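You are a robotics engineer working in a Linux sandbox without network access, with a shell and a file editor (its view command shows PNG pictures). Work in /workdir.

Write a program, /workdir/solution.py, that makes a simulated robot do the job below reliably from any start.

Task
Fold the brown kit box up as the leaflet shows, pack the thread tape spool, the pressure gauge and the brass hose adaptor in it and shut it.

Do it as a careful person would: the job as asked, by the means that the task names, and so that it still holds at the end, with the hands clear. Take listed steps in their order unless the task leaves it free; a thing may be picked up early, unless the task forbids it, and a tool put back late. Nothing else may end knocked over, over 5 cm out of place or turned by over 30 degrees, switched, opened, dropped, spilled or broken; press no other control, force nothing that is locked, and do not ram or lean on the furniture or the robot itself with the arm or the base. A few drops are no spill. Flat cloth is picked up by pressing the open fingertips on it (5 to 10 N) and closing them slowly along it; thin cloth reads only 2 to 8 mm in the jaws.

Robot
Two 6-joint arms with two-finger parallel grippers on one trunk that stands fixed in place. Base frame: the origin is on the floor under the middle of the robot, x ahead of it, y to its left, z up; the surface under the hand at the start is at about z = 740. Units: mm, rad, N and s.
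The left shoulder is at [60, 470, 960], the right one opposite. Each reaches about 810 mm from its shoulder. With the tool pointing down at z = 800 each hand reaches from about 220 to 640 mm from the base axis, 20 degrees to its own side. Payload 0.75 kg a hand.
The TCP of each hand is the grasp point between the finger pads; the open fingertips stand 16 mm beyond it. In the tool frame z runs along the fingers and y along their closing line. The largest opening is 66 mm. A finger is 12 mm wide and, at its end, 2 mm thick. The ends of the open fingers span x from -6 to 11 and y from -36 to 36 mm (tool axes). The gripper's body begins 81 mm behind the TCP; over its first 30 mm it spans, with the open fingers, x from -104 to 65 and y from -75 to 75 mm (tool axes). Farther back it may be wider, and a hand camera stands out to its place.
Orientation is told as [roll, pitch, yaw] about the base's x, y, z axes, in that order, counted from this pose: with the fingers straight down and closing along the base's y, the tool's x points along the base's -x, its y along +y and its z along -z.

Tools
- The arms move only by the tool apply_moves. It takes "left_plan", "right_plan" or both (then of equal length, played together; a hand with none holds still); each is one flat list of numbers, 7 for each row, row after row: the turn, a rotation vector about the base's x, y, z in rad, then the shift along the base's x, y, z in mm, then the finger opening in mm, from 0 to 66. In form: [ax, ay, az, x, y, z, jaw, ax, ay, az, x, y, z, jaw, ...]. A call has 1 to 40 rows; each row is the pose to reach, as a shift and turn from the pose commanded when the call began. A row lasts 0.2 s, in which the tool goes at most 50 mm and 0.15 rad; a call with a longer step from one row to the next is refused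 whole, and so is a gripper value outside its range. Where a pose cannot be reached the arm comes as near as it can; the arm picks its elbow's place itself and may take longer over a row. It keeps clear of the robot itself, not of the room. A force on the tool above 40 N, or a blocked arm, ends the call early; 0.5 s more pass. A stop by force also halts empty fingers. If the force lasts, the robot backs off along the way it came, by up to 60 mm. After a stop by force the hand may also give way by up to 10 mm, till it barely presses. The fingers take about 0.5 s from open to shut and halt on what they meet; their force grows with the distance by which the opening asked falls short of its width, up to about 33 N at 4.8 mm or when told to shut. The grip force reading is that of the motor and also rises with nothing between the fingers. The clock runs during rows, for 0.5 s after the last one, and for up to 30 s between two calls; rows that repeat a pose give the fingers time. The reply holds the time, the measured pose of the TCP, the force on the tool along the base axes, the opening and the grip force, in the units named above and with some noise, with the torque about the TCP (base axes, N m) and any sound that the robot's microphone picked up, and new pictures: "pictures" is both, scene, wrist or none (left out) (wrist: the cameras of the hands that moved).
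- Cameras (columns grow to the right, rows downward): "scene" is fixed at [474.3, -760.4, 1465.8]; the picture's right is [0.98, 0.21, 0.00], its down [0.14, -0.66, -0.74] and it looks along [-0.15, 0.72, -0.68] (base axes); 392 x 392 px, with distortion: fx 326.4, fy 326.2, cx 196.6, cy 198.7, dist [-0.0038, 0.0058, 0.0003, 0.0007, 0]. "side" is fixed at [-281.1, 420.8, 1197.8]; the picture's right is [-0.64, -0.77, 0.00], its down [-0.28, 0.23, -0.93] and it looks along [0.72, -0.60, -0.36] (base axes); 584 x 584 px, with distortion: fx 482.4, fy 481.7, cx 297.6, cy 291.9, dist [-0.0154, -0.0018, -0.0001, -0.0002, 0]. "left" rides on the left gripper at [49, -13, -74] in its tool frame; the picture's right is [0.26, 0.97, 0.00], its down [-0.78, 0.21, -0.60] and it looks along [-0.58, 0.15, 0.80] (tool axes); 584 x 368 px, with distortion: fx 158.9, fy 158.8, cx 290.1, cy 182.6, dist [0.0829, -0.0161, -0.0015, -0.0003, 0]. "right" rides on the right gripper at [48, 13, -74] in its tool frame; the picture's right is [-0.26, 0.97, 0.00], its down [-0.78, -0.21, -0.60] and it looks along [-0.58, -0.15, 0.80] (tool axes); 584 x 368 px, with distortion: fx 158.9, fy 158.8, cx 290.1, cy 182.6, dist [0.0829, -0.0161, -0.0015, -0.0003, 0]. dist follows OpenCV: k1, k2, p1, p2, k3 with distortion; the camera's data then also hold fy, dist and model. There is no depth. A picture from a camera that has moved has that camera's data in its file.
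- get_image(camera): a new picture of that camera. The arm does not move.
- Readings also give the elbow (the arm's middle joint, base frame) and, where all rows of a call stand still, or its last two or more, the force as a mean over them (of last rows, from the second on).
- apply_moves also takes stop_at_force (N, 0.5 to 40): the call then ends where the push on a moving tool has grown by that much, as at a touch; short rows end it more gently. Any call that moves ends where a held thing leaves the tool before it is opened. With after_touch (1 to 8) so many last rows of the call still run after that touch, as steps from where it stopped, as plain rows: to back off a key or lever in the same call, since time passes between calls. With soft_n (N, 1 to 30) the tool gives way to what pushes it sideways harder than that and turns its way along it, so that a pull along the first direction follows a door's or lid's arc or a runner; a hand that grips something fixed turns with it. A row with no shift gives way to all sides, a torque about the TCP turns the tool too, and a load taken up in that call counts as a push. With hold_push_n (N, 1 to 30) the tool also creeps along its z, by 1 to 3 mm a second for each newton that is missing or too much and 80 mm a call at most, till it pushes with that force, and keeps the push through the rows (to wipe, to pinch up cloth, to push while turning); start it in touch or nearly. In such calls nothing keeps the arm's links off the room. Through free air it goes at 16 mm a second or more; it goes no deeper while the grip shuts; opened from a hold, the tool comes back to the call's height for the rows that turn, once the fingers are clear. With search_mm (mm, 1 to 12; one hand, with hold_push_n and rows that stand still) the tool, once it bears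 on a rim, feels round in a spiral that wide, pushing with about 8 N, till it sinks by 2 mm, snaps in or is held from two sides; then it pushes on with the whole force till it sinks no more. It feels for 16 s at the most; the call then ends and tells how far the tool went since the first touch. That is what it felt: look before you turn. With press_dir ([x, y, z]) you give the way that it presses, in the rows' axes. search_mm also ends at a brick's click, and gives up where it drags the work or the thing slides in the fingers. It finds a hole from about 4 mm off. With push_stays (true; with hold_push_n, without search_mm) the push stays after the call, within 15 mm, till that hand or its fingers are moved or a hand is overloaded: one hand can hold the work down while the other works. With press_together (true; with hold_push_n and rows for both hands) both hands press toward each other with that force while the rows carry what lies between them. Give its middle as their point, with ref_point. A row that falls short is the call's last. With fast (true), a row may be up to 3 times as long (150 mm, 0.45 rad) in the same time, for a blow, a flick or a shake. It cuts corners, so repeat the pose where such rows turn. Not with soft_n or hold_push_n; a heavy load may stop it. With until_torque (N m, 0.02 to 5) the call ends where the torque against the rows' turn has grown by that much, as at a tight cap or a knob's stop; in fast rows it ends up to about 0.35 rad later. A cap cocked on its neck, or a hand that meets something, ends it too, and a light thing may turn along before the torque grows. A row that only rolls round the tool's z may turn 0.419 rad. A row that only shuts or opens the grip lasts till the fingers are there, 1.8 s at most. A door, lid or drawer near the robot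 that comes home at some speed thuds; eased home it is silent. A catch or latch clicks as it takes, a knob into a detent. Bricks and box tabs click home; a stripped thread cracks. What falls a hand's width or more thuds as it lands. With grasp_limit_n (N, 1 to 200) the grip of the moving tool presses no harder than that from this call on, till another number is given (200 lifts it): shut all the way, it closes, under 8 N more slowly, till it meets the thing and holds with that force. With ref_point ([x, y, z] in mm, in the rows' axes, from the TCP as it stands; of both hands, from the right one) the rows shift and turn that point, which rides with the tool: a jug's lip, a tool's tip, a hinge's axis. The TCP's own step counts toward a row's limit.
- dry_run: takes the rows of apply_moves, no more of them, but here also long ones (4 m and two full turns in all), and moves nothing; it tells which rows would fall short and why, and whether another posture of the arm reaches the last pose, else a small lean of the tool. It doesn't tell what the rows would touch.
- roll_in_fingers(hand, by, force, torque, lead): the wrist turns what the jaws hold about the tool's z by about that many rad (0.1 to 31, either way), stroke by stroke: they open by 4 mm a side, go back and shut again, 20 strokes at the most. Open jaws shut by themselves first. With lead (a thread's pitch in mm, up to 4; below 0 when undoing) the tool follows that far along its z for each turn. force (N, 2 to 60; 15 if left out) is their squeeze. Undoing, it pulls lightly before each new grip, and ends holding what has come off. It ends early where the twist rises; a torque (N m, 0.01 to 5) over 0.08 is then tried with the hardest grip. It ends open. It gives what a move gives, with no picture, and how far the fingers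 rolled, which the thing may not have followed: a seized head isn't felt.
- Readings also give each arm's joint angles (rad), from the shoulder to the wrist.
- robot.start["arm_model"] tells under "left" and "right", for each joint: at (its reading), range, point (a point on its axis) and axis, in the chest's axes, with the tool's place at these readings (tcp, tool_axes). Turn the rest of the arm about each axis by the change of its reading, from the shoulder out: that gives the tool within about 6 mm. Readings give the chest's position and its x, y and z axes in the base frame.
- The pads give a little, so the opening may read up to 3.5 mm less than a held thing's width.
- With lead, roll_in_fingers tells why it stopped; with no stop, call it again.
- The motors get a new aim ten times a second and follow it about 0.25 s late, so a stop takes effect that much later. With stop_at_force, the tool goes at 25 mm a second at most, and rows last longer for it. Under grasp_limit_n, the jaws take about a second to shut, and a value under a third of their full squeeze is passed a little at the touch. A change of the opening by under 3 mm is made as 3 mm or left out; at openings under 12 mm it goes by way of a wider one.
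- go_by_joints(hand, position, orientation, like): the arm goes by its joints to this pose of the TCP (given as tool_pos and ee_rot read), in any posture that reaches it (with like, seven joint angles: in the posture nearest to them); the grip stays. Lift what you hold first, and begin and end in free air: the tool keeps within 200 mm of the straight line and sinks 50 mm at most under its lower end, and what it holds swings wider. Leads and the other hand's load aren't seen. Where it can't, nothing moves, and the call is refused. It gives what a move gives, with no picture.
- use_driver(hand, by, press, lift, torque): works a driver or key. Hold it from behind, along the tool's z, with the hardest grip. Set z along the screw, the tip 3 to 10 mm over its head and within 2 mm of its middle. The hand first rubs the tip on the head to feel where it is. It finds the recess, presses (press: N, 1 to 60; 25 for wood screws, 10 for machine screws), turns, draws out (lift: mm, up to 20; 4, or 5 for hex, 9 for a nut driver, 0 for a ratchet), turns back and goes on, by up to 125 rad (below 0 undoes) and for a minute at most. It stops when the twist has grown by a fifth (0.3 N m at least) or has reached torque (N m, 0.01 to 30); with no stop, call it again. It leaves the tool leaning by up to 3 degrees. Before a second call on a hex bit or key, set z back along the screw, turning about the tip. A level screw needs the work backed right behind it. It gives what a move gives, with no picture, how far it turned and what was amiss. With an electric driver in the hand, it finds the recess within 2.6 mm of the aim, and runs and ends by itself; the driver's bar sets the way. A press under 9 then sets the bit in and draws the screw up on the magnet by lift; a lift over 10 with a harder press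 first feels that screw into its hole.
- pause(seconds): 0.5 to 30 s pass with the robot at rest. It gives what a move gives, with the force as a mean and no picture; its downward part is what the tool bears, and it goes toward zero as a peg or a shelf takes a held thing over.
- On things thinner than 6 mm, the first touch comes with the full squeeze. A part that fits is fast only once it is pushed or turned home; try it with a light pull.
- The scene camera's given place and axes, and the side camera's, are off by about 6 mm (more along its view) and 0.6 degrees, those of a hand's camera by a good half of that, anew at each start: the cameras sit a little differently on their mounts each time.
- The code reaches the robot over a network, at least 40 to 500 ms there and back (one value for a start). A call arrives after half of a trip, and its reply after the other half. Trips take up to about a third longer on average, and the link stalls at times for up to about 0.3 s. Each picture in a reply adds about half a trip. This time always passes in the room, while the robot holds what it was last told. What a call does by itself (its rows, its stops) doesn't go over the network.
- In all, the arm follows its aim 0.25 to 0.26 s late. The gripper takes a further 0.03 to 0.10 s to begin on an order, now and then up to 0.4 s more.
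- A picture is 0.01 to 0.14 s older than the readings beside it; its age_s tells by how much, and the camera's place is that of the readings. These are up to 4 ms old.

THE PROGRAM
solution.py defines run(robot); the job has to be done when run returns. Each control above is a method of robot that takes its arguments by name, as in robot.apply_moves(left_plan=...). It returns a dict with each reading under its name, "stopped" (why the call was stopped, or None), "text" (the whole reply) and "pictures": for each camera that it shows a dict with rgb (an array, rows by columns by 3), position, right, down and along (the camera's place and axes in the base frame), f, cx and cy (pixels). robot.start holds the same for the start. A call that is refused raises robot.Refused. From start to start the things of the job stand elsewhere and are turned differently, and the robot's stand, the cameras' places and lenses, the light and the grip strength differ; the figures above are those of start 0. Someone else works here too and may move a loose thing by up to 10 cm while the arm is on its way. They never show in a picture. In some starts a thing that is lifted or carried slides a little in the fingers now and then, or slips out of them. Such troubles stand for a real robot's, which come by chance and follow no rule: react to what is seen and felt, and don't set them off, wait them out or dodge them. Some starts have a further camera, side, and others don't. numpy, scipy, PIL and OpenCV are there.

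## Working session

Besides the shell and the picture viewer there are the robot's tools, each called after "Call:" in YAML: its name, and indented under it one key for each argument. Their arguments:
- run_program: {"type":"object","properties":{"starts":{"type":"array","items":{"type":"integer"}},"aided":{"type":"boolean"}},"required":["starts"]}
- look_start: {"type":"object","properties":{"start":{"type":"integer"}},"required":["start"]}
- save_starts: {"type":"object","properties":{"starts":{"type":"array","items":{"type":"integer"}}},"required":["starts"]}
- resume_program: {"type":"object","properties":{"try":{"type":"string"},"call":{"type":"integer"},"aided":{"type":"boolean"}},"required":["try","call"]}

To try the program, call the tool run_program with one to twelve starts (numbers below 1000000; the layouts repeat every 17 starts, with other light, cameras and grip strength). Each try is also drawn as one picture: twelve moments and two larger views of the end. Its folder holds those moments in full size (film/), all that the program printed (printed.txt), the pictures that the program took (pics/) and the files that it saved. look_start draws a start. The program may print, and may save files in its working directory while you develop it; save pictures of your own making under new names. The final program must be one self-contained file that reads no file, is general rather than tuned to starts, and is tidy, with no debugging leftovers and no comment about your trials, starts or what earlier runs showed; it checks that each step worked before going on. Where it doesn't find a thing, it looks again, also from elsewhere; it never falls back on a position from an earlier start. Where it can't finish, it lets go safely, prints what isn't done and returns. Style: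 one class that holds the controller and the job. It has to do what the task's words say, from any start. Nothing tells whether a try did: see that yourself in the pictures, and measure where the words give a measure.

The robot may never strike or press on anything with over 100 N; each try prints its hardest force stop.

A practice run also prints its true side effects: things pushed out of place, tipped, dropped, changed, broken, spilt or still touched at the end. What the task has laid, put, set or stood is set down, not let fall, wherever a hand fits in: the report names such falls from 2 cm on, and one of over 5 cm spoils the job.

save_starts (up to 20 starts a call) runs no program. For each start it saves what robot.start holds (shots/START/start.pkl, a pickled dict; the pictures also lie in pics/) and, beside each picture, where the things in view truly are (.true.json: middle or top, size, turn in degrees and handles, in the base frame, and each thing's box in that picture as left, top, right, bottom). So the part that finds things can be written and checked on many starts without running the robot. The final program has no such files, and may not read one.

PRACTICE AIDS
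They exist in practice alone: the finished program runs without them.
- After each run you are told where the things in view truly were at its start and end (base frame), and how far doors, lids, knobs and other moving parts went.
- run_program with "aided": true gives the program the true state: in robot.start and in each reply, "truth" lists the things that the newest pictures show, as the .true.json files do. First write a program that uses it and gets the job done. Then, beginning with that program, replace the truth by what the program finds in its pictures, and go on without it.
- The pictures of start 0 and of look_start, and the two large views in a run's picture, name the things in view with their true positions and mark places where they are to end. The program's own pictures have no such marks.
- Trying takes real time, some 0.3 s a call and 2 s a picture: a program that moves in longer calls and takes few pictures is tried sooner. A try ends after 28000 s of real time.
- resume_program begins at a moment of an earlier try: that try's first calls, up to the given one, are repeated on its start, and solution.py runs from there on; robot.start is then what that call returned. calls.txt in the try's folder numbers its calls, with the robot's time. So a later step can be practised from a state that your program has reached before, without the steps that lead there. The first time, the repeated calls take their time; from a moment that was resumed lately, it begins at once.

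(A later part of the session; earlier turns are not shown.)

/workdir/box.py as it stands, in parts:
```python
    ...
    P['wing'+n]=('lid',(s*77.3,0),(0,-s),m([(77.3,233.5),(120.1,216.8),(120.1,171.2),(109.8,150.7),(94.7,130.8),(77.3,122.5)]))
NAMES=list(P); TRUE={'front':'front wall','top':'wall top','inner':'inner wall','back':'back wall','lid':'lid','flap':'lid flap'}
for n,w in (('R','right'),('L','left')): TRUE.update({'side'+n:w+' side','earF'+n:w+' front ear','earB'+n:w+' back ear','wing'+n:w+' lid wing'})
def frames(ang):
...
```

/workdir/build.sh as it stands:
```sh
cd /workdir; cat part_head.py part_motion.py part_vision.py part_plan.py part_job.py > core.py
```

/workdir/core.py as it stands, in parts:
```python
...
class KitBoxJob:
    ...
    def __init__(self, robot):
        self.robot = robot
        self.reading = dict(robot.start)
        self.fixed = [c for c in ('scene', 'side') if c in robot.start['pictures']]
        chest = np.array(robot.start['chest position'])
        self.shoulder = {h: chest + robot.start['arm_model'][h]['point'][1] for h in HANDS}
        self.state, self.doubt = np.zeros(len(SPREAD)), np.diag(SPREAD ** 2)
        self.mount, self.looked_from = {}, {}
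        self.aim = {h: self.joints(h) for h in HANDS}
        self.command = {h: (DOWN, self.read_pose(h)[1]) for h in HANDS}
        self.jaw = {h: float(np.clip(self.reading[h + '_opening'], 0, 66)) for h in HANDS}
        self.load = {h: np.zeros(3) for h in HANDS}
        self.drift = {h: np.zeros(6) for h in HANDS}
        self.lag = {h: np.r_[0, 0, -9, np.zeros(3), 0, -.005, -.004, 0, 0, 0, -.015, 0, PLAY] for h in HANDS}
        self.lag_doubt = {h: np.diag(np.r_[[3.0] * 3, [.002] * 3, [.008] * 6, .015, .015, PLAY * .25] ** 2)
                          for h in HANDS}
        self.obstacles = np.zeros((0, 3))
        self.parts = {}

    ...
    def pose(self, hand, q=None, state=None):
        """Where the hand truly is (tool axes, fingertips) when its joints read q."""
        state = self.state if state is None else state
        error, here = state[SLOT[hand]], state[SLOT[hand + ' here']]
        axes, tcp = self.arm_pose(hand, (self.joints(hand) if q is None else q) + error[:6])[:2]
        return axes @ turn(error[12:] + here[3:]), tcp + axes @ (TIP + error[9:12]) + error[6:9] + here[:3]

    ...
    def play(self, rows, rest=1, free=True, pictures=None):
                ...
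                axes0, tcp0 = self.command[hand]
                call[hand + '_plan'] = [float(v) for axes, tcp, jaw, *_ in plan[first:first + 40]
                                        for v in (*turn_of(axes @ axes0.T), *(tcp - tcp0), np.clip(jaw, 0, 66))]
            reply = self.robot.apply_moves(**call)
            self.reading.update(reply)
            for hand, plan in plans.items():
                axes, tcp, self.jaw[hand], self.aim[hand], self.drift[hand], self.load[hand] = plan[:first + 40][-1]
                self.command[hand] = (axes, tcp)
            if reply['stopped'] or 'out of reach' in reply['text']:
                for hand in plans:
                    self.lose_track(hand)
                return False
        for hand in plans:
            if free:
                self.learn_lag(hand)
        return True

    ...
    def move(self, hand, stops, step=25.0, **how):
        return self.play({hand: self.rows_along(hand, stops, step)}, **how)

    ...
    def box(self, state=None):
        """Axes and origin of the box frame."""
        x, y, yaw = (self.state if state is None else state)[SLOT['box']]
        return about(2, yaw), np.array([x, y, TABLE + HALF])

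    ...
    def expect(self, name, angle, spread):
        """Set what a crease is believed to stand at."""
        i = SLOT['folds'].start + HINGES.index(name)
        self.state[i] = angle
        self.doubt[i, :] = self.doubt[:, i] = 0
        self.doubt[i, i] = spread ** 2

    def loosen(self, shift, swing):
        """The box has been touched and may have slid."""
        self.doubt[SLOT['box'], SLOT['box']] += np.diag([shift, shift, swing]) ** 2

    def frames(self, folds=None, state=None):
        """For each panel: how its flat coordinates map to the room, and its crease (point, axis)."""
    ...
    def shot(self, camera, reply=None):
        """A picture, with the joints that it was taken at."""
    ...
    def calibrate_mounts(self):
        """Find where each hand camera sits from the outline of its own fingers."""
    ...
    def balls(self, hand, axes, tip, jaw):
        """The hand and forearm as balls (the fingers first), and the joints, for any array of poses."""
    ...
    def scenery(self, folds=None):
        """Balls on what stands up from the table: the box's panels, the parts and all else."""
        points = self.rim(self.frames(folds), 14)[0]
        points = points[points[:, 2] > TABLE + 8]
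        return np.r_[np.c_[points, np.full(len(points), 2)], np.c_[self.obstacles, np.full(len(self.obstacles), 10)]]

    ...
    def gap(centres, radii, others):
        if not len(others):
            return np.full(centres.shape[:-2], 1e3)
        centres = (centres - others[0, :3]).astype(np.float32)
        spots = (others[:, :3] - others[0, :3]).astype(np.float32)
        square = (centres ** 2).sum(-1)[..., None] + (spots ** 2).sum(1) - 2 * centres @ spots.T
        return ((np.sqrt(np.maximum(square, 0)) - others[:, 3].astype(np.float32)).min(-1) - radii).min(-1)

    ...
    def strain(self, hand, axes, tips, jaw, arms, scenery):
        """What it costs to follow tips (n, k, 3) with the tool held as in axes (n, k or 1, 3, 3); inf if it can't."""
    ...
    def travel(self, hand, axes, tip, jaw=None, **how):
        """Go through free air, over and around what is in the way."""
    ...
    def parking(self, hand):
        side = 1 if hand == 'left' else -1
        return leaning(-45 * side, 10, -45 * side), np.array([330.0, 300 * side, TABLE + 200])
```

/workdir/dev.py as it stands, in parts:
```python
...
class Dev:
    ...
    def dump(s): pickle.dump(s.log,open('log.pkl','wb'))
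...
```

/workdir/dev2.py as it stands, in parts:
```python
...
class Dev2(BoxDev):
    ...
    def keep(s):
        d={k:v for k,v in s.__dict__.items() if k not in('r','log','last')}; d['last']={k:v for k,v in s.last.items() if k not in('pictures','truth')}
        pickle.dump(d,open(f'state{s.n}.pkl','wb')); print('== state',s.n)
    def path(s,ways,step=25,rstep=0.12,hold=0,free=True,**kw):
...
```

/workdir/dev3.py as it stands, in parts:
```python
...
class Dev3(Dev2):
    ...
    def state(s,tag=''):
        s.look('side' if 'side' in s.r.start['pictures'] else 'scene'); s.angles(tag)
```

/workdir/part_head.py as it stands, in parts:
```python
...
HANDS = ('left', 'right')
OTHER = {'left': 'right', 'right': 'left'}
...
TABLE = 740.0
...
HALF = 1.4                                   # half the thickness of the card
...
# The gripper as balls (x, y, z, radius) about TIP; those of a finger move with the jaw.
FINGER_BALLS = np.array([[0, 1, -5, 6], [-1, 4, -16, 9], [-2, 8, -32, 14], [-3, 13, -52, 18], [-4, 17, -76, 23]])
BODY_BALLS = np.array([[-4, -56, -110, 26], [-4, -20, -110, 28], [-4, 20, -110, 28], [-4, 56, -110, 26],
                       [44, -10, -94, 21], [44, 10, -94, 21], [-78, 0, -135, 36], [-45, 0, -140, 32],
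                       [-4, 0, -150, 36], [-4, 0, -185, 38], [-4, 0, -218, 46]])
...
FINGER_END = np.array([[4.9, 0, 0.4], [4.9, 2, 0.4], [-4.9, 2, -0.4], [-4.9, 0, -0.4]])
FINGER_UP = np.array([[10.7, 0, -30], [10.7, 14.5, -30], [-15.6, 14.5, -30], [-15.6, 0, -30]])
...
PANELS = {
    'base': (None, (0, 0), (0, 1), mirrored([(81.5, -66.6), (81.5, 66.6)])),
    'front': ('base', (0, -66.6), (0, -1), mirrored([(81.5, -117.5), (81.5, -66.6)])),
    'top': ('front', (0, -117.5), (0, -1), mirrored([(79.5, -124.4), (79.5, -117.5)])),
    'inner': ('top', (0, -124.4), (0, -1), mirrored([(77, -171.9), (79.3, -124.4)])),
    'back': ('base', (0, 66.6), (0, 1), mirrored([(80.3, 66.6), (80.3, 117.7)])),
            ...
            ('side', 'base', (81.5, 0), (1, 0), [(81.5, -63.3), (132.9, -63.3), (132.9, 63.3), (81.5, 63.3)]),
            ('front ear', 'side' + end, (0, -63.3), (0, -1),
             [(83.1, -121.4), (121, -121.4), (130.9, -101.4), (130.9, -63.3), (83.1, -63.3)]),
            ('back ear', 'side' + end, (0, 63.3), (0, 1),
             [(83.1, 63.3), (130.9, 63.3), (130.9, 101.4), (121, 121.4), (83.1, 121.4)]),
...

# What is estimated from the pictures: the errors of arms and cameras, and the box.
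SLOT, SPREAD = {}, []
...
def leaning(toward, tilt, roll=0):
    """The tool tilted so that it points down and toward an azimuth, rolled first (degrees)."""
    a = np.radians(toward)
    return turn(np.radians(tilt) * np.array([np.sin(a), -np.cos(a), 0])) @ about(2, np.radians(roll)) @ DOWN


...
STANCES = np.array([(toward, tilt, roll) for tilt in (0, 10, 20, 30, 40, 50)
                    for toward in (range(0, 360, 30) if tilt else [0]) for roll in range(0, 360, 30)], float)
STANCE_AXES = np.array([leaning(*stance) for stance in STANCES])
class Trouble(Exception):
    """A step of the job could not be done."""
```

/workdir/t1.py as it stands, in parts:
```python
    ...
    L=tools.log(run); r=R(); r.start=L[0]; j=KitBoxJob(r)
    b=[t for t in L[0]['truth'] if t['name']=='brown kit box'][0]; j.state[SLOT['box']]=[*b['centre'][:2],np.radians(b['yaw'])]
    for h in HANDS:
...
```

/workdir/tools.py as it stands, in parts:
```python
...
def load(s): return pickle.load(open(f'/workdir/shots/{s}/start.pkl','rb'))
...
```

View /workdir/v/a.png

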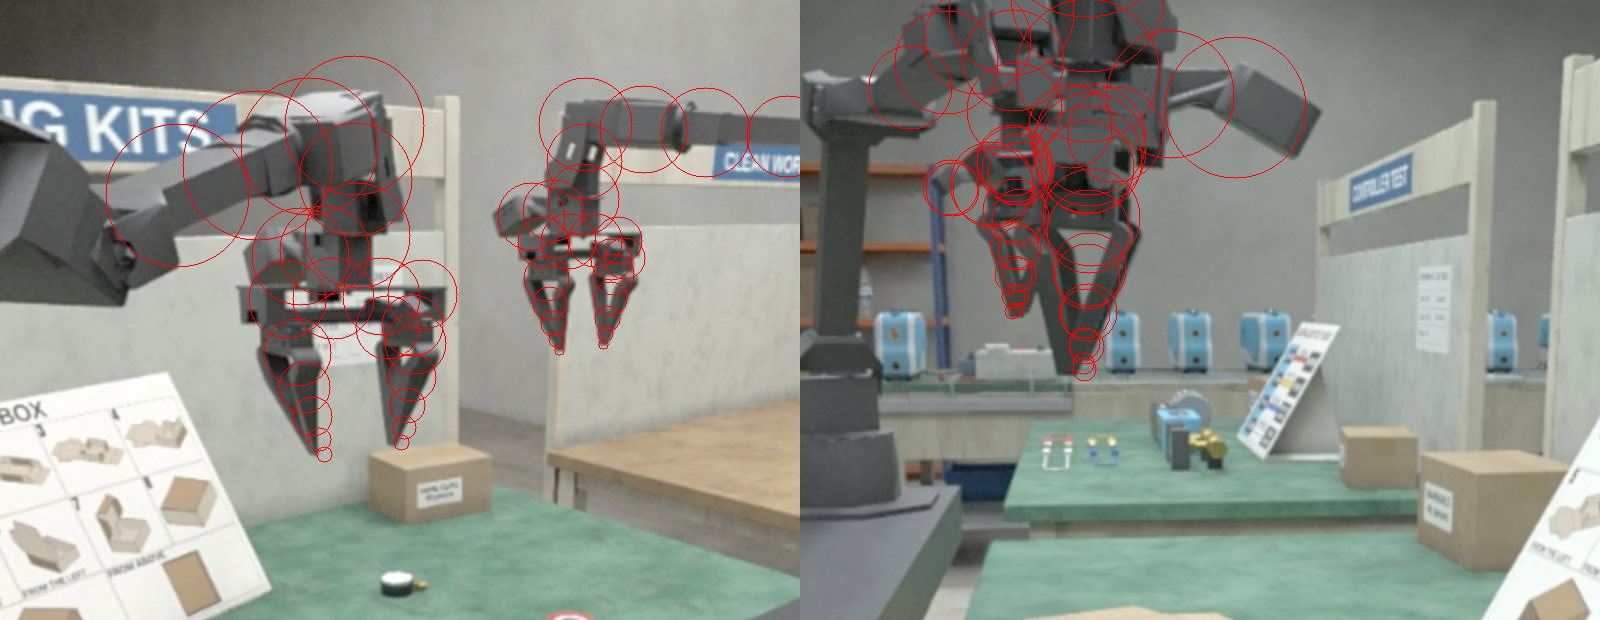

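```bash
cd /workdir && sed -i 's/\[-78, 0, -135, 36\]/[-85, 0, -135, 38]/; s/\[-3, 13, -52, 18\], \[-4, 17, -76, 23\]/[-3, 13, -52, 20], [-4, 17, -76, 25]/' part_head.py && cat > part_job.py <<'EOF'
    # ---- small steps ----------------------------------------------------------------------

    def spot(self, name, point, folds=None):
        """A point of the flat blank as it lies in the room, with its panel's outward way and face normal."""
        axes, origin = self.frames(folds)[name][:2]
        return origin + axes @ np.r_[point, 0], axes @ np.r_[PANELS[name][2], 0], axes[:, 2]

    def at(self, x, y, z):
        axes, origin = self.box()
        return origin + axes @ [x, y, z]

    @staticmethod
    def finger_skin(axes, jaw=0.0, sides=(1, -1)):
        """Points on the edges of the fingers' last 30 mm, from the middle of the fingertips."""
        ring = np.concatenate([np.linspace(a, b, 4)[:-1] for a, b in zip(FINGER_END, np.roll(FINGER_END, -1, 0))])
        one = np.r_[ring, np.linspace(FINGER_END, FINGER_UP, 16).reshape(-1, 3)] + Y * jaw / 2
        return np.concatenate([one * [1, side, 1] for side in sides]) @ np.swapaxes(axes, -1, -2)

    def look(self, *cameras, reaches=(14, 8, 4, 2.5, 2)):
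        return self.fit([self.shot(c) for c in cameras], reaches)

    def choose(self, hand, axes, tips, jaw, dislike, arms=(), scenery=None):
        """The best of several ways to hold the tool along a track: its index and its cost."""
        tips = np.broadcast_to(tips, (len(axes),) + np.shape(tips)[-2:])
        some = np.flatnonzero(np.isfinite(dislike))
        cost = np.full(len(axes), np.inf)
        held = axes[some] if axes.ndim == 4 else axes[some, None]
        cost[some] = dislike[some] + self.strain(hand, held, tips[some], jaw, arms,
                                                 self.scenery() if scenery is None else scenery)
        return int(cost.argmin()), cost.min()

    def swept(self, hand, axes, tips, jaw):
        tips = np.asarray(tips)
        centres, radii, _ = self.balls(hand, np.broadcast_to(axes, tips.shape + (3,)), tips, jaw)
        return np.c_[centres.reshape(-1, 3), np.tile(radii, len(tips))]

    def approach(self, hand, axes, tip, jaw, **how):
        """Travel to a pose, with the other hand out of the way if it is idle."""
        self.let_go(hand)
        other = OTHER[hand]
        if other != self.holder and self.gap(*self.balls(hand, axes, tip, jaw)[:2], self.body(other)) < 25:
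            self.park(other)
        self.travel(hand, axes, tip, jaw, **how)

    def park(self, hand):
        self.let_go(hand)
        self.travel(hand, *self.parking(hand))

    def let_go(self, hand):
        if hand == self.holder:
            self.holder = None
            tip = self.pose(hand)[1]
            self.move(hand, [(None, tip + 3 * Z, None, np.zeros(3))], free=False, rest=0)
            self.move(hand, [(None, tip + 65 * Z)])
            self.loosen(2, .01)

    def hold(self, hand, places, worker, force=16.0):
        """Press the card onto the table at one of several places, clear of the other hand's balls."""
        if self.holder == hand:
            here = (self.pose(hand)[1] - self.box()[1]) @ self.box()[0]
            body = self.body(hand)
            if (np.linalg.norm(np.array(places) - here[:2], axis=1).min() < 15
                    and self.gap(body[:, :3], body[:, 3], worker) > 22):
                return
        axes = self.box()[0] @ STANCE_AXES
        dislike = np.where(STANCES[:, 2] % 60 == 0, (STANCES[:, 1] / 50) ** 2, np.inf)
        options = [self.choose(hand, axes, [self.at(*p, 2), self.at(*p, 60)], 0, dislike + .3 * i, worker)
                   for i, p in enumerate(places)]
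        (index, cost), place = min(zip(options, places), key=lambda o: o[0][1])
        if not np.isfinite(cost):
            raise Trouble('there is no room to hold the box')
        axes = axes[index]
        skin = self.finger_skin(axes)
        low = skin[skin[:, 2].argmin()]
        self.let_go(OTHER[hand])
        self.approach(hand, axes, self.at(*place, 65) - low, 0, pictures='wrist')
        self.fit([self.shot(hand, self.reading)])
        touch = self.at(*place, HALF) - low
        self.move(hand, [(None, touch + 10 * Z)])
        self.move(hand, [(None, touch), (None, touch, None, -force * Z)], 5, free=False)
        self.holder = hand
        self.loosen(3, .015)

    # ---- folding --------------------------------------------------------------------------

    @staticmethod
    def bent(name, angle):
        """The crease angles that turn a panel by an angle; the inner wall hangs on a double crease."""
        return {'top': angle / 2, 'inner': angle / 2} if name == 'inner' else {name: angle}

    def overfold(self, hand, name, edge, holds, lift_to, press_to):
        """Raise a flat panel by its edge, then press it over so that it springs back to about upright."""
        def arc(angles, inset=0.0):
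            return [(p - way * inset, way, face) for p, way, face in
                    (self.spot(name, edge, self.bent(name, a)) for a in angles)]

        (start, way, _), = arc([0])
        axes = self.box()[0] @ STANCE_AXES
        skin = self.finger_skin(axes)
        height = skin[..., 2] - skin[..., 2].min(1, keepdims=True)
        front = [np.where(height < h, -skin @ way, -99).max(1) for h in (1.6, 8)]
        overhang = (front[1] - front[0]) / 6.4
        dislike = np.where(overhang < .4, 12 * overhang ** 2 + (STANCES[:, 1] / 40) ** 2, np.inf)
        track = [start + way * 14, start + way * 14 + 50 * Z] + [p for p, _, _ in arc((60, 110, 165))]
        index, cost = self.choose(hand, axes, track, 0, dislike)
        if not np.isfinite(cost):
            raise Trouble(f'the {name} is out of reach')
        self.note('stance', name, STANCES[index], cost)
        axes, skin = axes[index], skin[index]
        self.hold(OTHER[hand], holds, self.swept(hand, axes, track, 0))
        self.approach(hand, axes, self.spot(name, edge)[0] + way * 14 + 35 * Z, 0, pictures='wrist')
        self.fit([self.shot(hand, self.reading)])
        (start, way, _), = arc([0])
        outside = start + way * (front[0][index] + 6) - Z * (HALF + skin[:, 2].min())
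        self.move(hand, [(None, outside + 7 * Z)])
        stops = [(None, outside, None, -1.5 * Z), (None, outside - way * 6, None, -1.5 * Z),
                 (None, None, None, -1.5 * Z - 5 * way)]
        end = skin[skin[:, 2] < skin[:, 2].min() + 3]
        for point, way, _ in arc(np.arange(10, lift_to + 1, 10)):
            stops.append((None, point + way * (-end @ way).max(), None, -5 * way))
        self.move(hand, stops, 4, free=False)
        self.probe(hand, 'lifted')
        self.move(hand, [(None, point + way * 14, None, np.zeros(3))], 6, free=False)
        self.probe(hand, 'released')
        (out, way, _), (inside, _, _) = arc([35], -14)[0], arc([45], 12)[0]
        stops = [(None, p) for p, _, _ in arc(np.arange(lift_to, 35, -25), -20)] + [(None, out)]
        self.move(hand, stops, 20, rest=0)
        stops = [(None, inside)]
        for point, _, face in arc(np.linspace(60, press_to, 8), 12):
            stops.append((None, point - face * (HALF + (end @ face).max())))
        self.move(hand, stops + [(None, None, None, -2 * Z)], 7, free=False)
        self.probe(hand, 'pressed')
        stops = [(None, p - face * 5, None, np.zeros(3)) for p, _, face in arc((140, 110, 80, 60), 10)]
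        self.move(hand, stops + [(None, arc([60], -20)[0][0] + 10 * Z)], 12)
        self.probe(hand, 'done')

    def fold_ear(self, hand, name, holds):
        """Sweep an ear in with one finger and squeeze it against its side with the other."""
        end, toward = (1 if name[-1] == '+' else -1), (1 if name.startswith('back') else -1)

        def track(jaw=60):
            """Where the pad of the sweeping finger goes, and the jaw."""
            for angle, radius in ((-38, 38), (0, 36), (30, 36), (60, 36), (90, 36), (110, 38), (130, 38)):
                a = np.radians(angle)
                yield 81.5 - radius * np.sin(a), 63.3 + radius * np.cos(a), jaw

        def stops():
            out = [(self.at(end * (x + jaw / 2), toward * y, 32), jaw) for x, y, jaw in track()]
            return out + [(self.at(end * (83 - jaw / 2), toward * 29, 32), jaw) for jaw in (42, 28, 14)]

        axes = self.box()[0] @ STANCE_AXES
        across = abs(axes[:, :, 1] @ self.box()[0][:, 0])
        dislike = np.where(across > .96, (STANCES[:, 1] / 25) ** 2 + 40 * (1 - across), np.inf)
        tips = [stops()[0][0] + 45 * Z] + [stops()[i][0] for i in (0, 4, 6, 9)]
        index, cost = self.choose(hand, axes, tips, 60, dislike)
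        if not np.isfinite(cost):
            raise Trouble(f'the {name} is out of reach')
        self.note('stance', name, STANCES[index], cost)
        self.hold(OTHER[hand], holds, self.swept(hand, axes[index], tips, 60), 10)
        self.approach(hand, axes[index], stops()[0][0] + 45 * Z, 60, pictures='wrist')
        self.fit([self.shot(hand, self.reading)])
        self.move(hand, [(None, stops()[0][0])])
        self.move(hand, [(None, *s) for s in stops()[1:7]], 8, free=False)
        self.probe(hand, 'swept')
        self.move(hand, [(None, *s) for s in stops()[7:]], 3, free=False, rest=2)
        self.probe(hand, 'squeezed')
        self.move(hand, [(None, stops()[7][0], 42), (None, stops()[7][0] + 50 * Z, 42)], 8)
        self.probe(hand, 'done')
EOF
sed -i 's/        self.parts = {}/        self.parts = {}\n        self.holder = None/' part_motion.py
cat > devc.py <<'EOF'
import sys, pickle, time, traceback
from core import *
np.set_printoptions(precision=1,suppress=True,linewidth=220)
TRUE={'front':'front wall','top':'wall top','inner':'inner wall','back':'back wall','lid':'lid','flap':'lid flap'}
for e,w in (('+','right'),('-','left')): TRUE.update({'side'+e:w+' side','front ear'+e:w+' front ear','back ear'+e:w+' back ear','wing'+e:w+' lid wing'})
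class Tap:
    def __init__(s,robot): s.r=robot; s.n=0; s.log=[]; s.true={}; s.fresh=set(); s.start=robot.start; s.Refused=robot.Refused; s.take(robot.start)
    def take(s,o):
        if o.get('truth'): s.fresh=set()
        for t in o.get('truth') or []: n=t['name'].replace('brown kit box ',''); s.true[n]=t; s.fresh.add(n)
        for l in o.get('text','').split('\n'):
            if s.n and any(w in l for w in ('sound','click','hear','out of reach','thud')): print(f'   [{s.n}] !',l[:200])
        if o.get('stopped'): print(f'   [{s.n}] stopped',o['stopped'])
    def __getattr__(s,name):
        def f(**k):
            o=getattr(s.r,name)(**k); s.n+=1; s.take(o); return o
        return f
class Dev(KitBoxJob):
    cheat=True; probing=True
    def __init__(s,robot,state=None):
        sys.stdout=open('out.txt','w',buffering=1); tap=Tap(robot); s.fits=[]
        if state:
            s.__dict__.update(pickle.load(open(state,'rb'))); tap.n=s.n0; tap.true={**s.true0,**tap.true}; s.robot=tap; s.reading.update(robot.start); s.fits=[]
        else: super().__init__(tap)
    def keep(s,tag=''):
        d={k:v for k,v in s.__dict__.items() if k not in('robot','fits')}; d['reading']={k:v for k,v in s.reading.items() if k not in('pictures','truth')}
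        d['n0']=s.robot.n; d['true0']=s.robot.true; pickle.dump(d,open(f'state{s.robot.n}.pkl','wb')); print('== state',s.robot.n,tag,'t',s.reading['time_s'])
    def note(s,*a): print(f'[{s.robot.n}]',*[round(x,2) if isinstance(x,float) else x for x in a])
    def true_folds(s): return {k:s.robot.true[n]['now'] for k,n in TRUE.items() if n in s.robot.true}
    def true_box(s):
        b=s.robot.true.get('brown kit box'); return np.array([*b['centre'][:2],np.radians(b['yaw'])])
    def fit(s,shots,*a,**k):
        if s.cheat:
            for n,v in s.true_folds().items(): s.expect(n,v,.3)
        rec=dict(n=s.robot.n,shots=[{k:v for k,v in x.items() if k!='image'} for x in shots],state=s.state.copy(),doubt=s.doubt.copy(),looked=dict(s.looked_from),folds=s.true_folds(),fresh=set(s.robot.fresh),true={k:v for k,v in s.robot.true.items() if 'now' not in v},mount=s.mount)
        n=super().fit(shots,*a,**k); rec['after']=s.state.copy(); s.fits.append(rec); return n
    def probe(s,h,tag):
        if not s.probing: return
        s.loosen(4,.03); n=s.fit([s.shot(h)]); B,t=s.box(); tb=s.robot.true.get('brown kit box',{})
        f={k:v for k,v in s.true_folds().items() if abs(v)>1.5 and abs(v-getattr(s,'shown',{}).get(k,0))>1.5}; s.shown={**getattr(s,'shown',{}),**f}
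        print(f'[{s.robot.n}]',tag,'tip',(s.pose(h)[1]-t)@B,'miss',(s.pose(h)[1]-s.pose(h,s.aim[h])[1])@B,'F',np.array(s.reading[h+'_force'])@B,'jaw',s.reading[h+'_opening'],'box',tb.get('centre'),tb.get('yaw'),'n',n,f)
    def begin(s):
        s.calibrate_mounts(); s.state[SLOT['box']]=s.true_box()
        for h in HANDS: s.park(h)
        for h,g in (('left',1),('right',-1)):
            for az,tl,ro,p in ((-50,20,-50,(380,130,130)),(-90,35,30,(420,110,110)),(0,15,-110,(350,100,110))):
                s.travel(h,leaning(az*g,tl,ro*g),np.array([p[0],p[1]*g,TABLE+p[2]]),0,pictures='wrist'); s.fit([s.shot(h,s.reading)],(30,18,10,5,2.5,2))
            s.park(h)
    def end(s):
        pickle.dump(s.fits,open('fits.pkl','wb')); sys.stdout.flush()
def session(robot,f,state=None,cls=Dev):
    d=cls(robot,state)
    try: f(d)
    except Exception: traceback.print_exc(file=sys.stdout)
    finally: d.end()
EOF
sh build.sh; cat > solution.py <<'EOF'
import sys; sys.path.insert(0,'/workdir')
from devc import *
def job(d):
    d.begin(); d.keep('calibrated')
    d.overfold('right','side-',(-132.9,-15),[(0,20),(0,45),(20,45)],130,168); d.keep()
    d.overfold('left','side+',(132.9,15),[(0,-20),(0,-45),(-20,-45)],130,168); d.keep()
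    d.fold_ear('right','front ear-',[(0,90),(0,150)]); d.keep()
    d.fold_ear('right','front ear+',[(0,90),(0,150)]); d.keep()
def run(robot): session(robot,job)
EOF
```

```text
(no output)
```

Call:
run_program:
  starts: [9]
  aided: true

```text
start 9: the program ran to its end; ended at 77 s after 27 calls; force stops 0; side effects: kit box is still touched; picture: runs/014_start9/film.png
truly, at the start (base frame, mm): brown kit box middle [432.0, 16.0, 741.0], turned -5.0 degrees; thread tape spool middle [454.0, -380.0, 749.0], turned 156.0 degrees; brown kit box inside top [432.0, 17.0, 743.0], turned -5.0 degrees; pressure gauge middle [481.0, -247.0, 750.0], turned -133.0 degrees; brass hose adaptor middle [342.0, -387.0, 751.0], turned -171.0 degrees; brown kit box left side middle [325.0, 26.0, 741.0], turned to -0.0 degrees (shut 90.0, open 0.0); brown kit box left front ear middle [317.0, -66.0, 741.0], turned to -0.0 degrees (shut 90.0, open 0.0); brown kit box left back ear middle [334.0, 117.0, 741.0], turned to 0.0 degrees (shut 90.0, open 0.0); brown kit box front wall middle [423.0, -76.0, 741.0], turned to -0.0 degrees (shut 90.0, open 0.0); brown kit box inner wall middle [418.0, -133.0, 741.0], turned to -0.0 degrees (shut 90.0, open 0.0); brown kit box back wall middle [441.0, 108.0, 741.0], turned to -0.0 degrees (shut 90.0, open 0.0); brown kit box wall top middle [421.0, -105.0, 741.0], turned to -0.0 degrees (shut 90.0, open 0.0); brown kit box left lid wing middle [354.0, 206.0, 741.0], turned to 0.0 degrees (shut 90.0, open 0.0); brown kit box lid middle [449.0, 194.0, 741.0], turned to -0.0 degrees (shut 90.0, open 0.0); brown kit box right side middle [539.0, 6.0, 741.0], turned to -0.0 degrees (shut 90.0, open 0.0); brown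 kit box right front ear middle [530.0, -86.0, 741.0], turned to -0.0 degrees (shut 90.0, open 0.0)
truly, at the end (base frame, mm): brown kit box middle [433.0, 15.0, 741.0], turned -5.0 degrees; thread tape spool middle [454.0, -380.0, 749.0], turned 156.0 degrees; brown kit box inside top [433.0, 17.0, 743.0], turned -5.0 degrees; pressure gauge middle [481.0, -247.0, 750.0], turned -133.0 degrees; brass hose adaptor middle [342.0, -387.0, 751.0], turned -171.0 degrees; brown kit box back wall middle [441.0, 107.0, 741.0], turned to 0.1 degrees (shut 90.0, open 0.0); brown kit box left side middle [326.0, 24.0, 742.0], turned to 0.8 degrees (shut 90.0, open 0.0); brown kit box right back ear middle [547.0, 97.0, 742.0], turned to 0.1 degrees (shut 90.0, open 0.0); brown kit box right side middle [540.0, 6.0, 742.0], turned to 0.1 degrees (shut 90.0, open 0.0); brown kit box left front ear middle [319.0, -68.0, 742.0], turned to -0.0 degrees (shut 90.0, open 0.0); brown kit box lid middle [448.0, 194.0, 742.0], turned to -0.0 degrees (shut 90.0, open 0.0); brown kit box left back ear middle [334.0, 115.0, 742.0], turned to 0.1 degrees (shut 90.0, open 0.0); brown kit box front wall middle [425.0, -77.0, 742.0], turned to -0.0 degrees (shut 90.0, open 0.0); brown kit box right lid wing middle [544.0, 188.0, 742.0], turned to -0.0 degrees (shut 90.0, open 0.0); brown kit box right front ear middle [532.0, -86.0, 742.0], turned to -0.0 degrees (shut 90.0, open 0.0); brown kit box wall top middle [423.0, -106.0, 742.0], turned to -0.0 degrees (shut 90.0, open 0.0)
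truly, parts that move: brown kit box left side turns from 90 (shut) to 0 (open) degrees: -0 at the start, -0 to 0.8 on the way, 0.8 at the end; brown kit box left front ear turns from 90 (shut) to 0 (open) degrees: -0 at the start, -0 to -0 on the way, -0 at the end; brown kit box left back ear turns from 90 (shut) to 0 (open) degrees: 0 at the start, 0 to 0.1 on the way, 0.1 at the end; brown kit box front wall turns from 90 (shut) to 0 (open) degrees: -0 at the start, -0 to -0 on the way, -0 at the end; brown kit box inner wall turns from 90 (shut) to 0 (open) degrees: -0 at the start, -0 to -0 on the way, -0 at the end; brown kit box back wall turns from 90 (shut) to 0 (open) degrees: -0 at the start, -0 to 0.1 on the way, 0.1 at the end; brown kit box wall top turns from 90 (shut) to 0 (open) degrees: -0 at the start, -0 to -0 on the way, -0 at the end; brown kit box left lid wing turns from 90 (shut) to 0 (open) degrees: 0 at the start, 0 to 0 on the way, -0 at the end
```

```bash
cd /workdir && cat $(ls -d runs/* | tail -1)/out.txt
```

```text
== state 12 calibrated t 38.7
[12] stance side- [0. 0. 0.] 1.63
[20] lifted tip [-61.6 -10.   34.9] miss [-13.7   3.5  -7.9] F [ -6.5 -12.7   1. ] jaw 0.0 box [433.0, 15.0, 741.0] -5.0 n 86 {}
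[22] released tip [-39.6 -14.1  48.6] miss [ 2.  -1.  -1.7] F [ -6.7 -11.3   0.6] jaw 0.0 box [433.0, 15.0, 741.0] -5.0 n 53 {}
[25] pressed tip [-42.4 -15.2   8.7] miss [ 0.9  0.3 -1.9] F [ -6.1 -11.7   2.2] jaw 0.0 box [433.0, 15.0, 741.0] -5.0 n 51 {}
[27] done tip [-115.8  -16.7   66.3] miss [ 0.7 -1.8 -4.2] F [ 4.5  8.6 -3. ] jaw 0.0 box [433.0, 15.0, 741.0] -5.0 n 141 {}
== state 27  t 76.6
Traceback (most recent call last):
  File "/workdir/devc.py", line 53, in session
    try: f(d)
         ~^^^
  File "solution.py", line 6, in job
    d.overfold('left','side+',(132.9,15),[(0,-20),(0,-45),(-20,-45)],130,168); d.keep()
    ~~~~~~~~~~^^^^^^^^^^^^^^^^^^^^^^^^^^^^^^^^^^^^^^^^^^^^^^^^^^^^^^^^^^^^^^^
  File "/workdir/core.py", line 717, in overfold
    raise Trouble(f'the {name} is out of reach')
core.Trouble: the side+ is out of reach
```

```bash
cd /workdir && python3 - <<'EOF'
s=open('part_job.py').read()
old=s[s.index("        stops = [(None, outside, None, -1.5 * Z)"):s.index("        self.probe(hand, 'lifted')")]
new='''        self.probe(hand, 'above')
        self.move(hand, [(None, outside, None, -4 * Z)], 4, free=False)
        self.probe(hand, 'table')
        self.move(hand, [(None, outside - way * 6, None, -3 * Z), (None, None, None, -2 * Z - 5 * way)], 4, free=False)
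        self.probe(hand, 'edge')
        end = skin[skin[:, 2] < skin[:, 2].min() + 3]
        for angles in ((10, 20), (30, 40, 50), (60, 70, 80, 90), np.arange(100, lift_to + 1, 10)):
            stops = []
            for point, way, _ in arc(angles):
                stops.append((None, point + way * (-end @ way).max(), None, -5 * way))
            self.move(hand, stops, 4, free=False)
            self.probe(hand, angles[-1])
'''
s=s.replace(old,new).replace("        self.probe(hand, 'lifted')\n","")
open('part_job.py','w').write(s)
EOF
sh build.sh
```

```text
(no output)
```

Call:
run_program:
  starts: [2]
  aided: true

```text
start 2: the program ran to its end; ended at 146 s after 77 calls; force stops 0; side effects: kit box lid is still touched; picture: runs/015_start2/film.png
truly, at the start (base frame, mm): brown kit box middle [425.0, 62.0, 741.0], turned 22.0 degrees; thread tape spool middle [266.0, -309.0, 749.0], turned 54.0 degrees; brown kit box inside top [425.0, 64.0, 743.0], turned 22.0 degrees; pressure gauge middle [513.0, -219.0, 750.0], turned -68.0 degrees; brass hose adaptor middle [422.0, -228.0, 751.0], turned -55.0 degrees; brown kit box left back ear middle [291.0, 106.0, 741.0], turned to 0.0 degrees (shut 90.0, open 0.0); brown kit box left side middle [326.0, 21.0, 741.0], turned to -0.0 degrees (shut 90.0, open 0.0); brown kit box left lid wing middle [267.0, 194.0, 741.0], turned to 0.0 degrees (shut 90.0, open 0.0); brown kit box back wall middle [390.0, 148.0, 741.0], turned to -0.0 degrees (shut 90.0, open 0.0); brown kit box left front ear middle [362.0, -64.0, 741.0], turned to -0.0 degrees (shut 90.0, open 0.0); brown kit box lid middle [357.0, 228.0, 741.0], turned to -0.0 degrees (shut 90.0, open 0.0); brown kit box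 front wall middle [460.0, -23.0, 741.0], turned to -0.0 degrees (shut 90.0, open 0.0); brown kit box inner wall middle [482.0, -76.0, 741.0], turned to -0.0 degrees (shut 90.0, open 0.0); brown kit box wall top middle [471.0, -50.0, 741.0], turned to -0.0 degrees (shut 90.0, open 0.0); brown kit box lid flap middle [326.0, 304.0, 741.0], turned to 0.0 degrees (shut 90.0, open 0.0); brown kit box right back ear middle [489.0, 188.0, 741.0], turned to 0.0 degrees (shut 90.0, open 0.0)
truly, at the end (base frame, mm): brown kit box middle [425.0, 62.0, 741.0], turned 23.0 degrees; thread tape spool middle [266.0, -309.0, 749.0], turned 54.0 degrees; brown kit box inside top [424.0, 64.0, 743.0], turned 23.0 degrees; pressure gauge middle [513.0, -219.0, 750.0], turned -68.0 degrees; brass hose adaptor middle [422.0, -228.0, 751.0], turned -55.0 degrees; brown kit box lid middle [354.0, 227.0, 741.0], turned to 0.1 degrees (shut 90.0, open 0.0); brown kit box back wall middle [388.0, 147.0, 741.0], turned to -0.0 degrees (shut 90.0, open 0.0); brown kit box left lid wing middle [265.0, 192.0, 741.0], turned to 0.1 degrees (shut 90.0, open 0.0); brown kit box right lid wing middle [441.0, 267.0, 741.0], turned to 0.1 degrees (shut 90.0, open 0.0); brown kit box left side middle [326.0, 20.0, 742.0], turned to 1.2 degrees (shut 90.0, open 0.0); brown kit box lid flap middle [322.0, 303.0, 741.0], turned to 0.0 degrees (shut 90.0, open 0.0); brown kit box left back ear middle [290.0, 105.0, 742.0], turned to 0.0 degrees (shut 90.0, open 0.0); brown kit box right back ear middle [487.0, 189.0, 742.0], turned to 0.1 degrees (shut 90.0, open 0.0); brown kit box left front ear middle [362.0, -65.0, 742.0], turned to -0.0 degrees (shut 90.0, open 0.0); brown kit box front wall middle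 [461.0, -23.0, 742.0], turned to 0.0 degrees (shut 90.0, open 0.0); brown kit box wall top middle [472.0, -49.0, 742.0], turned to -0.0 degrees (shut 90.0, open 0.0)
truly, parts that move: brown kit box left back ear turns from 90 (shut) to 0 (open) degrees: 0 at the start, 0 to 0.1 on the way, 0 at the end; brown kit box left side turns from 90 (shut) to 0 (open) degrees: -0 at the start, -0 to 1.4 on the way, 1.2 at the end; brown kit box left lid wing turns from 90 (shut) to 0 (open) degrees: 0 at the start, 0 to 0.1 on the way, 0.1 at the end; brown kit box back wall turns from 90 (shut) to 0 (open) degrees: -0 at the start, -0 to 0.1 on the way, -0 at the end; brown kit box left front ear turns from 90 (shut) to 0 (open) degrees: -0 at the start, -0 to -0 on the way, -0 at the end; brown kit box lid turns from 90 (shut) to 0 (open) degrees: -0 at the start, -0.1 to 0.1 on the way, 0.1 at the end; brown kit box front wall turns from 90 (shut) to 0 (open) degrees: -0 at the start, -0 to -0 on the way, 0 at the end; brown kit box inner wall turns from 90 (shut) to 0 (open) degrees: -0 at the start, -0 to -0 on the way, -0 at the end
```

```bash
cd /workdir && cat $(ls -d runs/* | tail -1)/out.txt
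```

```text
== state 12 calibrated t 35.9
[12] stance side- [30. 10. 90.] 1.12
[18] above tip [-139.6  -17.     8. ] miss [0.8 0.1 1.3] F [-7.4 -6.3  3.1] jaw 0.0 box [425.0, 62.0, 741.0] 22.0 n 59 {}
[20] table tip [-140.2  -17.9   -2.2] miss [ 0.1 -0.3 -2.1] F [-3.6 -1.8  5.3] jaw 0.0 box [425.0, 62.0, 741.0] 22.0 n 57 {}
[22] edge tip [-133.7  -23.2   -1.8] miss [ 1.  -3.6 -1.9] F [-12.2  -6.3   3.2] jaw 0.0 box [426.0, 62.0, 741.0] 23.0 n 48 {}
[24] 20 tip [-123.7  -23.1   15.9] miss [ 8.6 -8.5 -2.7] F [-1.  -0.9 -4.1] jaw 0.0 box [426.0, 62.0, 741.0] 23.0 n 62 {}
[26] 50 tip [-112.2  -21.5   36.6] miss [ 3.8 -7.3 -3.9] F [-8.3 -6.   1.3] jaw 0.0 box [426.0, 62.0, 741.0] 23.0 n 81 {}
[28] 90 tip [-86.5 -17.   43.5] miss [-4.9 -2.6 -9.5] F [-9.3 -7.6  0.7] jaw 0.0 box [426.0, 62.0, 741.0] 23.0 n 85 {}
[30] 130 tip [-57.5  -8.6  31.2] miss [-10.1   5.7 -10. ] F [-9.  -6.4  0.9] jaw 0.0 box [426.0, 62.0, 741.0] 23.0 n 83 {}
[32] released tip [-39.6 -11.3  49.3] miss [ 0.5  0.1 -0.7] F [-12.7  -8.8   0.9] jaw 0.0 box [426.0, 62.0, 741.0] 23.0 n 104 {}
[35] pressed tip [-44.3 -16.3   9.4] miss [-1.3 -0.9 -1. ] F [-11.4  -8.5   2.2] jaw 0.0 box [426.0, 62.0, 741.0] 23.0 n 80 {}
[37] done tip [-116.4  -15.6   69.8] miss [ 0.4 -1.2 -1.6] F [ 7.3  6.2 -2.6] jaw 0.0 box [426.0, 62.0, 741.0] 23.0 n 94 {}
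== state 37  t 75.8
[37] stance side+ [240.  20.   0.] 0.47
[45] above tip [146.   12.7  10.9] miss [ 2.  -2.5  4.2] F [ 2.1 -1.1  1.6] jaw 0.0 box [425.0, 63.0, 741.0] 23.0 n 77 {}
[47] table tip [143.9  15.5  -1.5] miss [-0.2  0.4 -1.3] F [-0.9  1.2  5.8] jaw 0.0 box [425.0, 63.0, 741.0] 23.0 n 75 {}
[49] edge tip [138.5  16.1  -1.4] miss [ 0.1  1.1 -1. ] F [10.9 -6.4 -1.4] jaw 0.0 box [425.0, 63.0, 741.0] 23.0 n 76 {}
[51] 20 tip [113.6   7.1   9. ] miss [-21.9  -6.7 -10.1] F [ 6.  -9.3 -4.4] jaw 0.0 box [424.0, 63.0, 741.0] 23.0 n 71 {}
[53] 50 tip [103.   13.9  30.4] miss [-13.4  -1.2 -11.3] F [ 7.3 -9.7 -3.7] jaw 0.0 box [424.0, 63.0, 741.0] 23.0 n 83 {}
[55] 90 tip [79.2 20.6 41.7] miss [ -2.2   5.5 -10.3] F [  7.3 -10.   -3.3] jaw 0.0 box [424.0, 63.0, 741.0] 23.0 n 78 {}
[57] 130 tip [56.1 23.6 35.7] miss [10.1  8.6 -6.9] F [ 3.3 -5.8 -2.7] jaw 0.0 box [424.0, 63.0, 741.0] 23.0 n 64 {}
[59] released tip [39.2 16.3 47.7] miss [-0.8  0.9 -2.2] F [ 5.  -7.8 -2.6] jaw 0.0 box [424.0, 63.0, 741.0] 23.0 n 68 {}
[62] pressed tip [43.  16.9  6.2] miss [-1.   3.  -4.3] F [ 1.5 -1.1  3.1] jaw 0.0 box [424.0, 63.0, 741.0] 23.0 n 67 {}
[64] done tip [115.   14.   69.8] miss [-0.7 -0.6 -2.3] F [ 0.7 -1.3 -3.8] jaw 0.0 box [424.0, 63.0, 741.0] 23.0 n 120 {}
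== state 64  t 119.8
[64] stance front ear- [ 0.  0. 90.] 0.17
[73] swept tip [-82.5 -40.9  34.2] miss [-0.  -0.4  1.8] F [-9.1 -7.9  1.3] jaw 60.0 box [425.0, 62.0, 741.0] 23.0 n 165 {}
[75] squeezed tip [-76.  -28.9  31.8] miss [ 0.4 -0.1 -0.3] F [14.3  9.2 -3. ] jaw 14.0 box [425.0, 62.0, 741.0] 23.0 n 99 {}
[77] done tip [-61.  -28.5  82. ] miss [ 1.2 -0.9 -0.2] F [-2.5 -0.7 -3.7] jaw 42.0 box [425.0, 62.0, 741.0] 23.0 n 152 {}
== state 77  t 145.7
Traceback (most recent call last):
  File "/workdir/devc.py", line 53, in session
    try: f(d)
         ~^^^
  File "solution.py", line 8, in job
    d.fold_ear('right','front ear+',[(0,90),(0,150)]); d.keep()
    ~~~~~~~~~~^^^^^^^^^^^^^^^^^^^^^^^^^^^^^^^^^^^^^^^
  File "/workdir/core.py", line 772, in fold_ear
    raise Trouble(f'the {name} is out of reach')
core.Trouble: the front ear+ is out of reach
```

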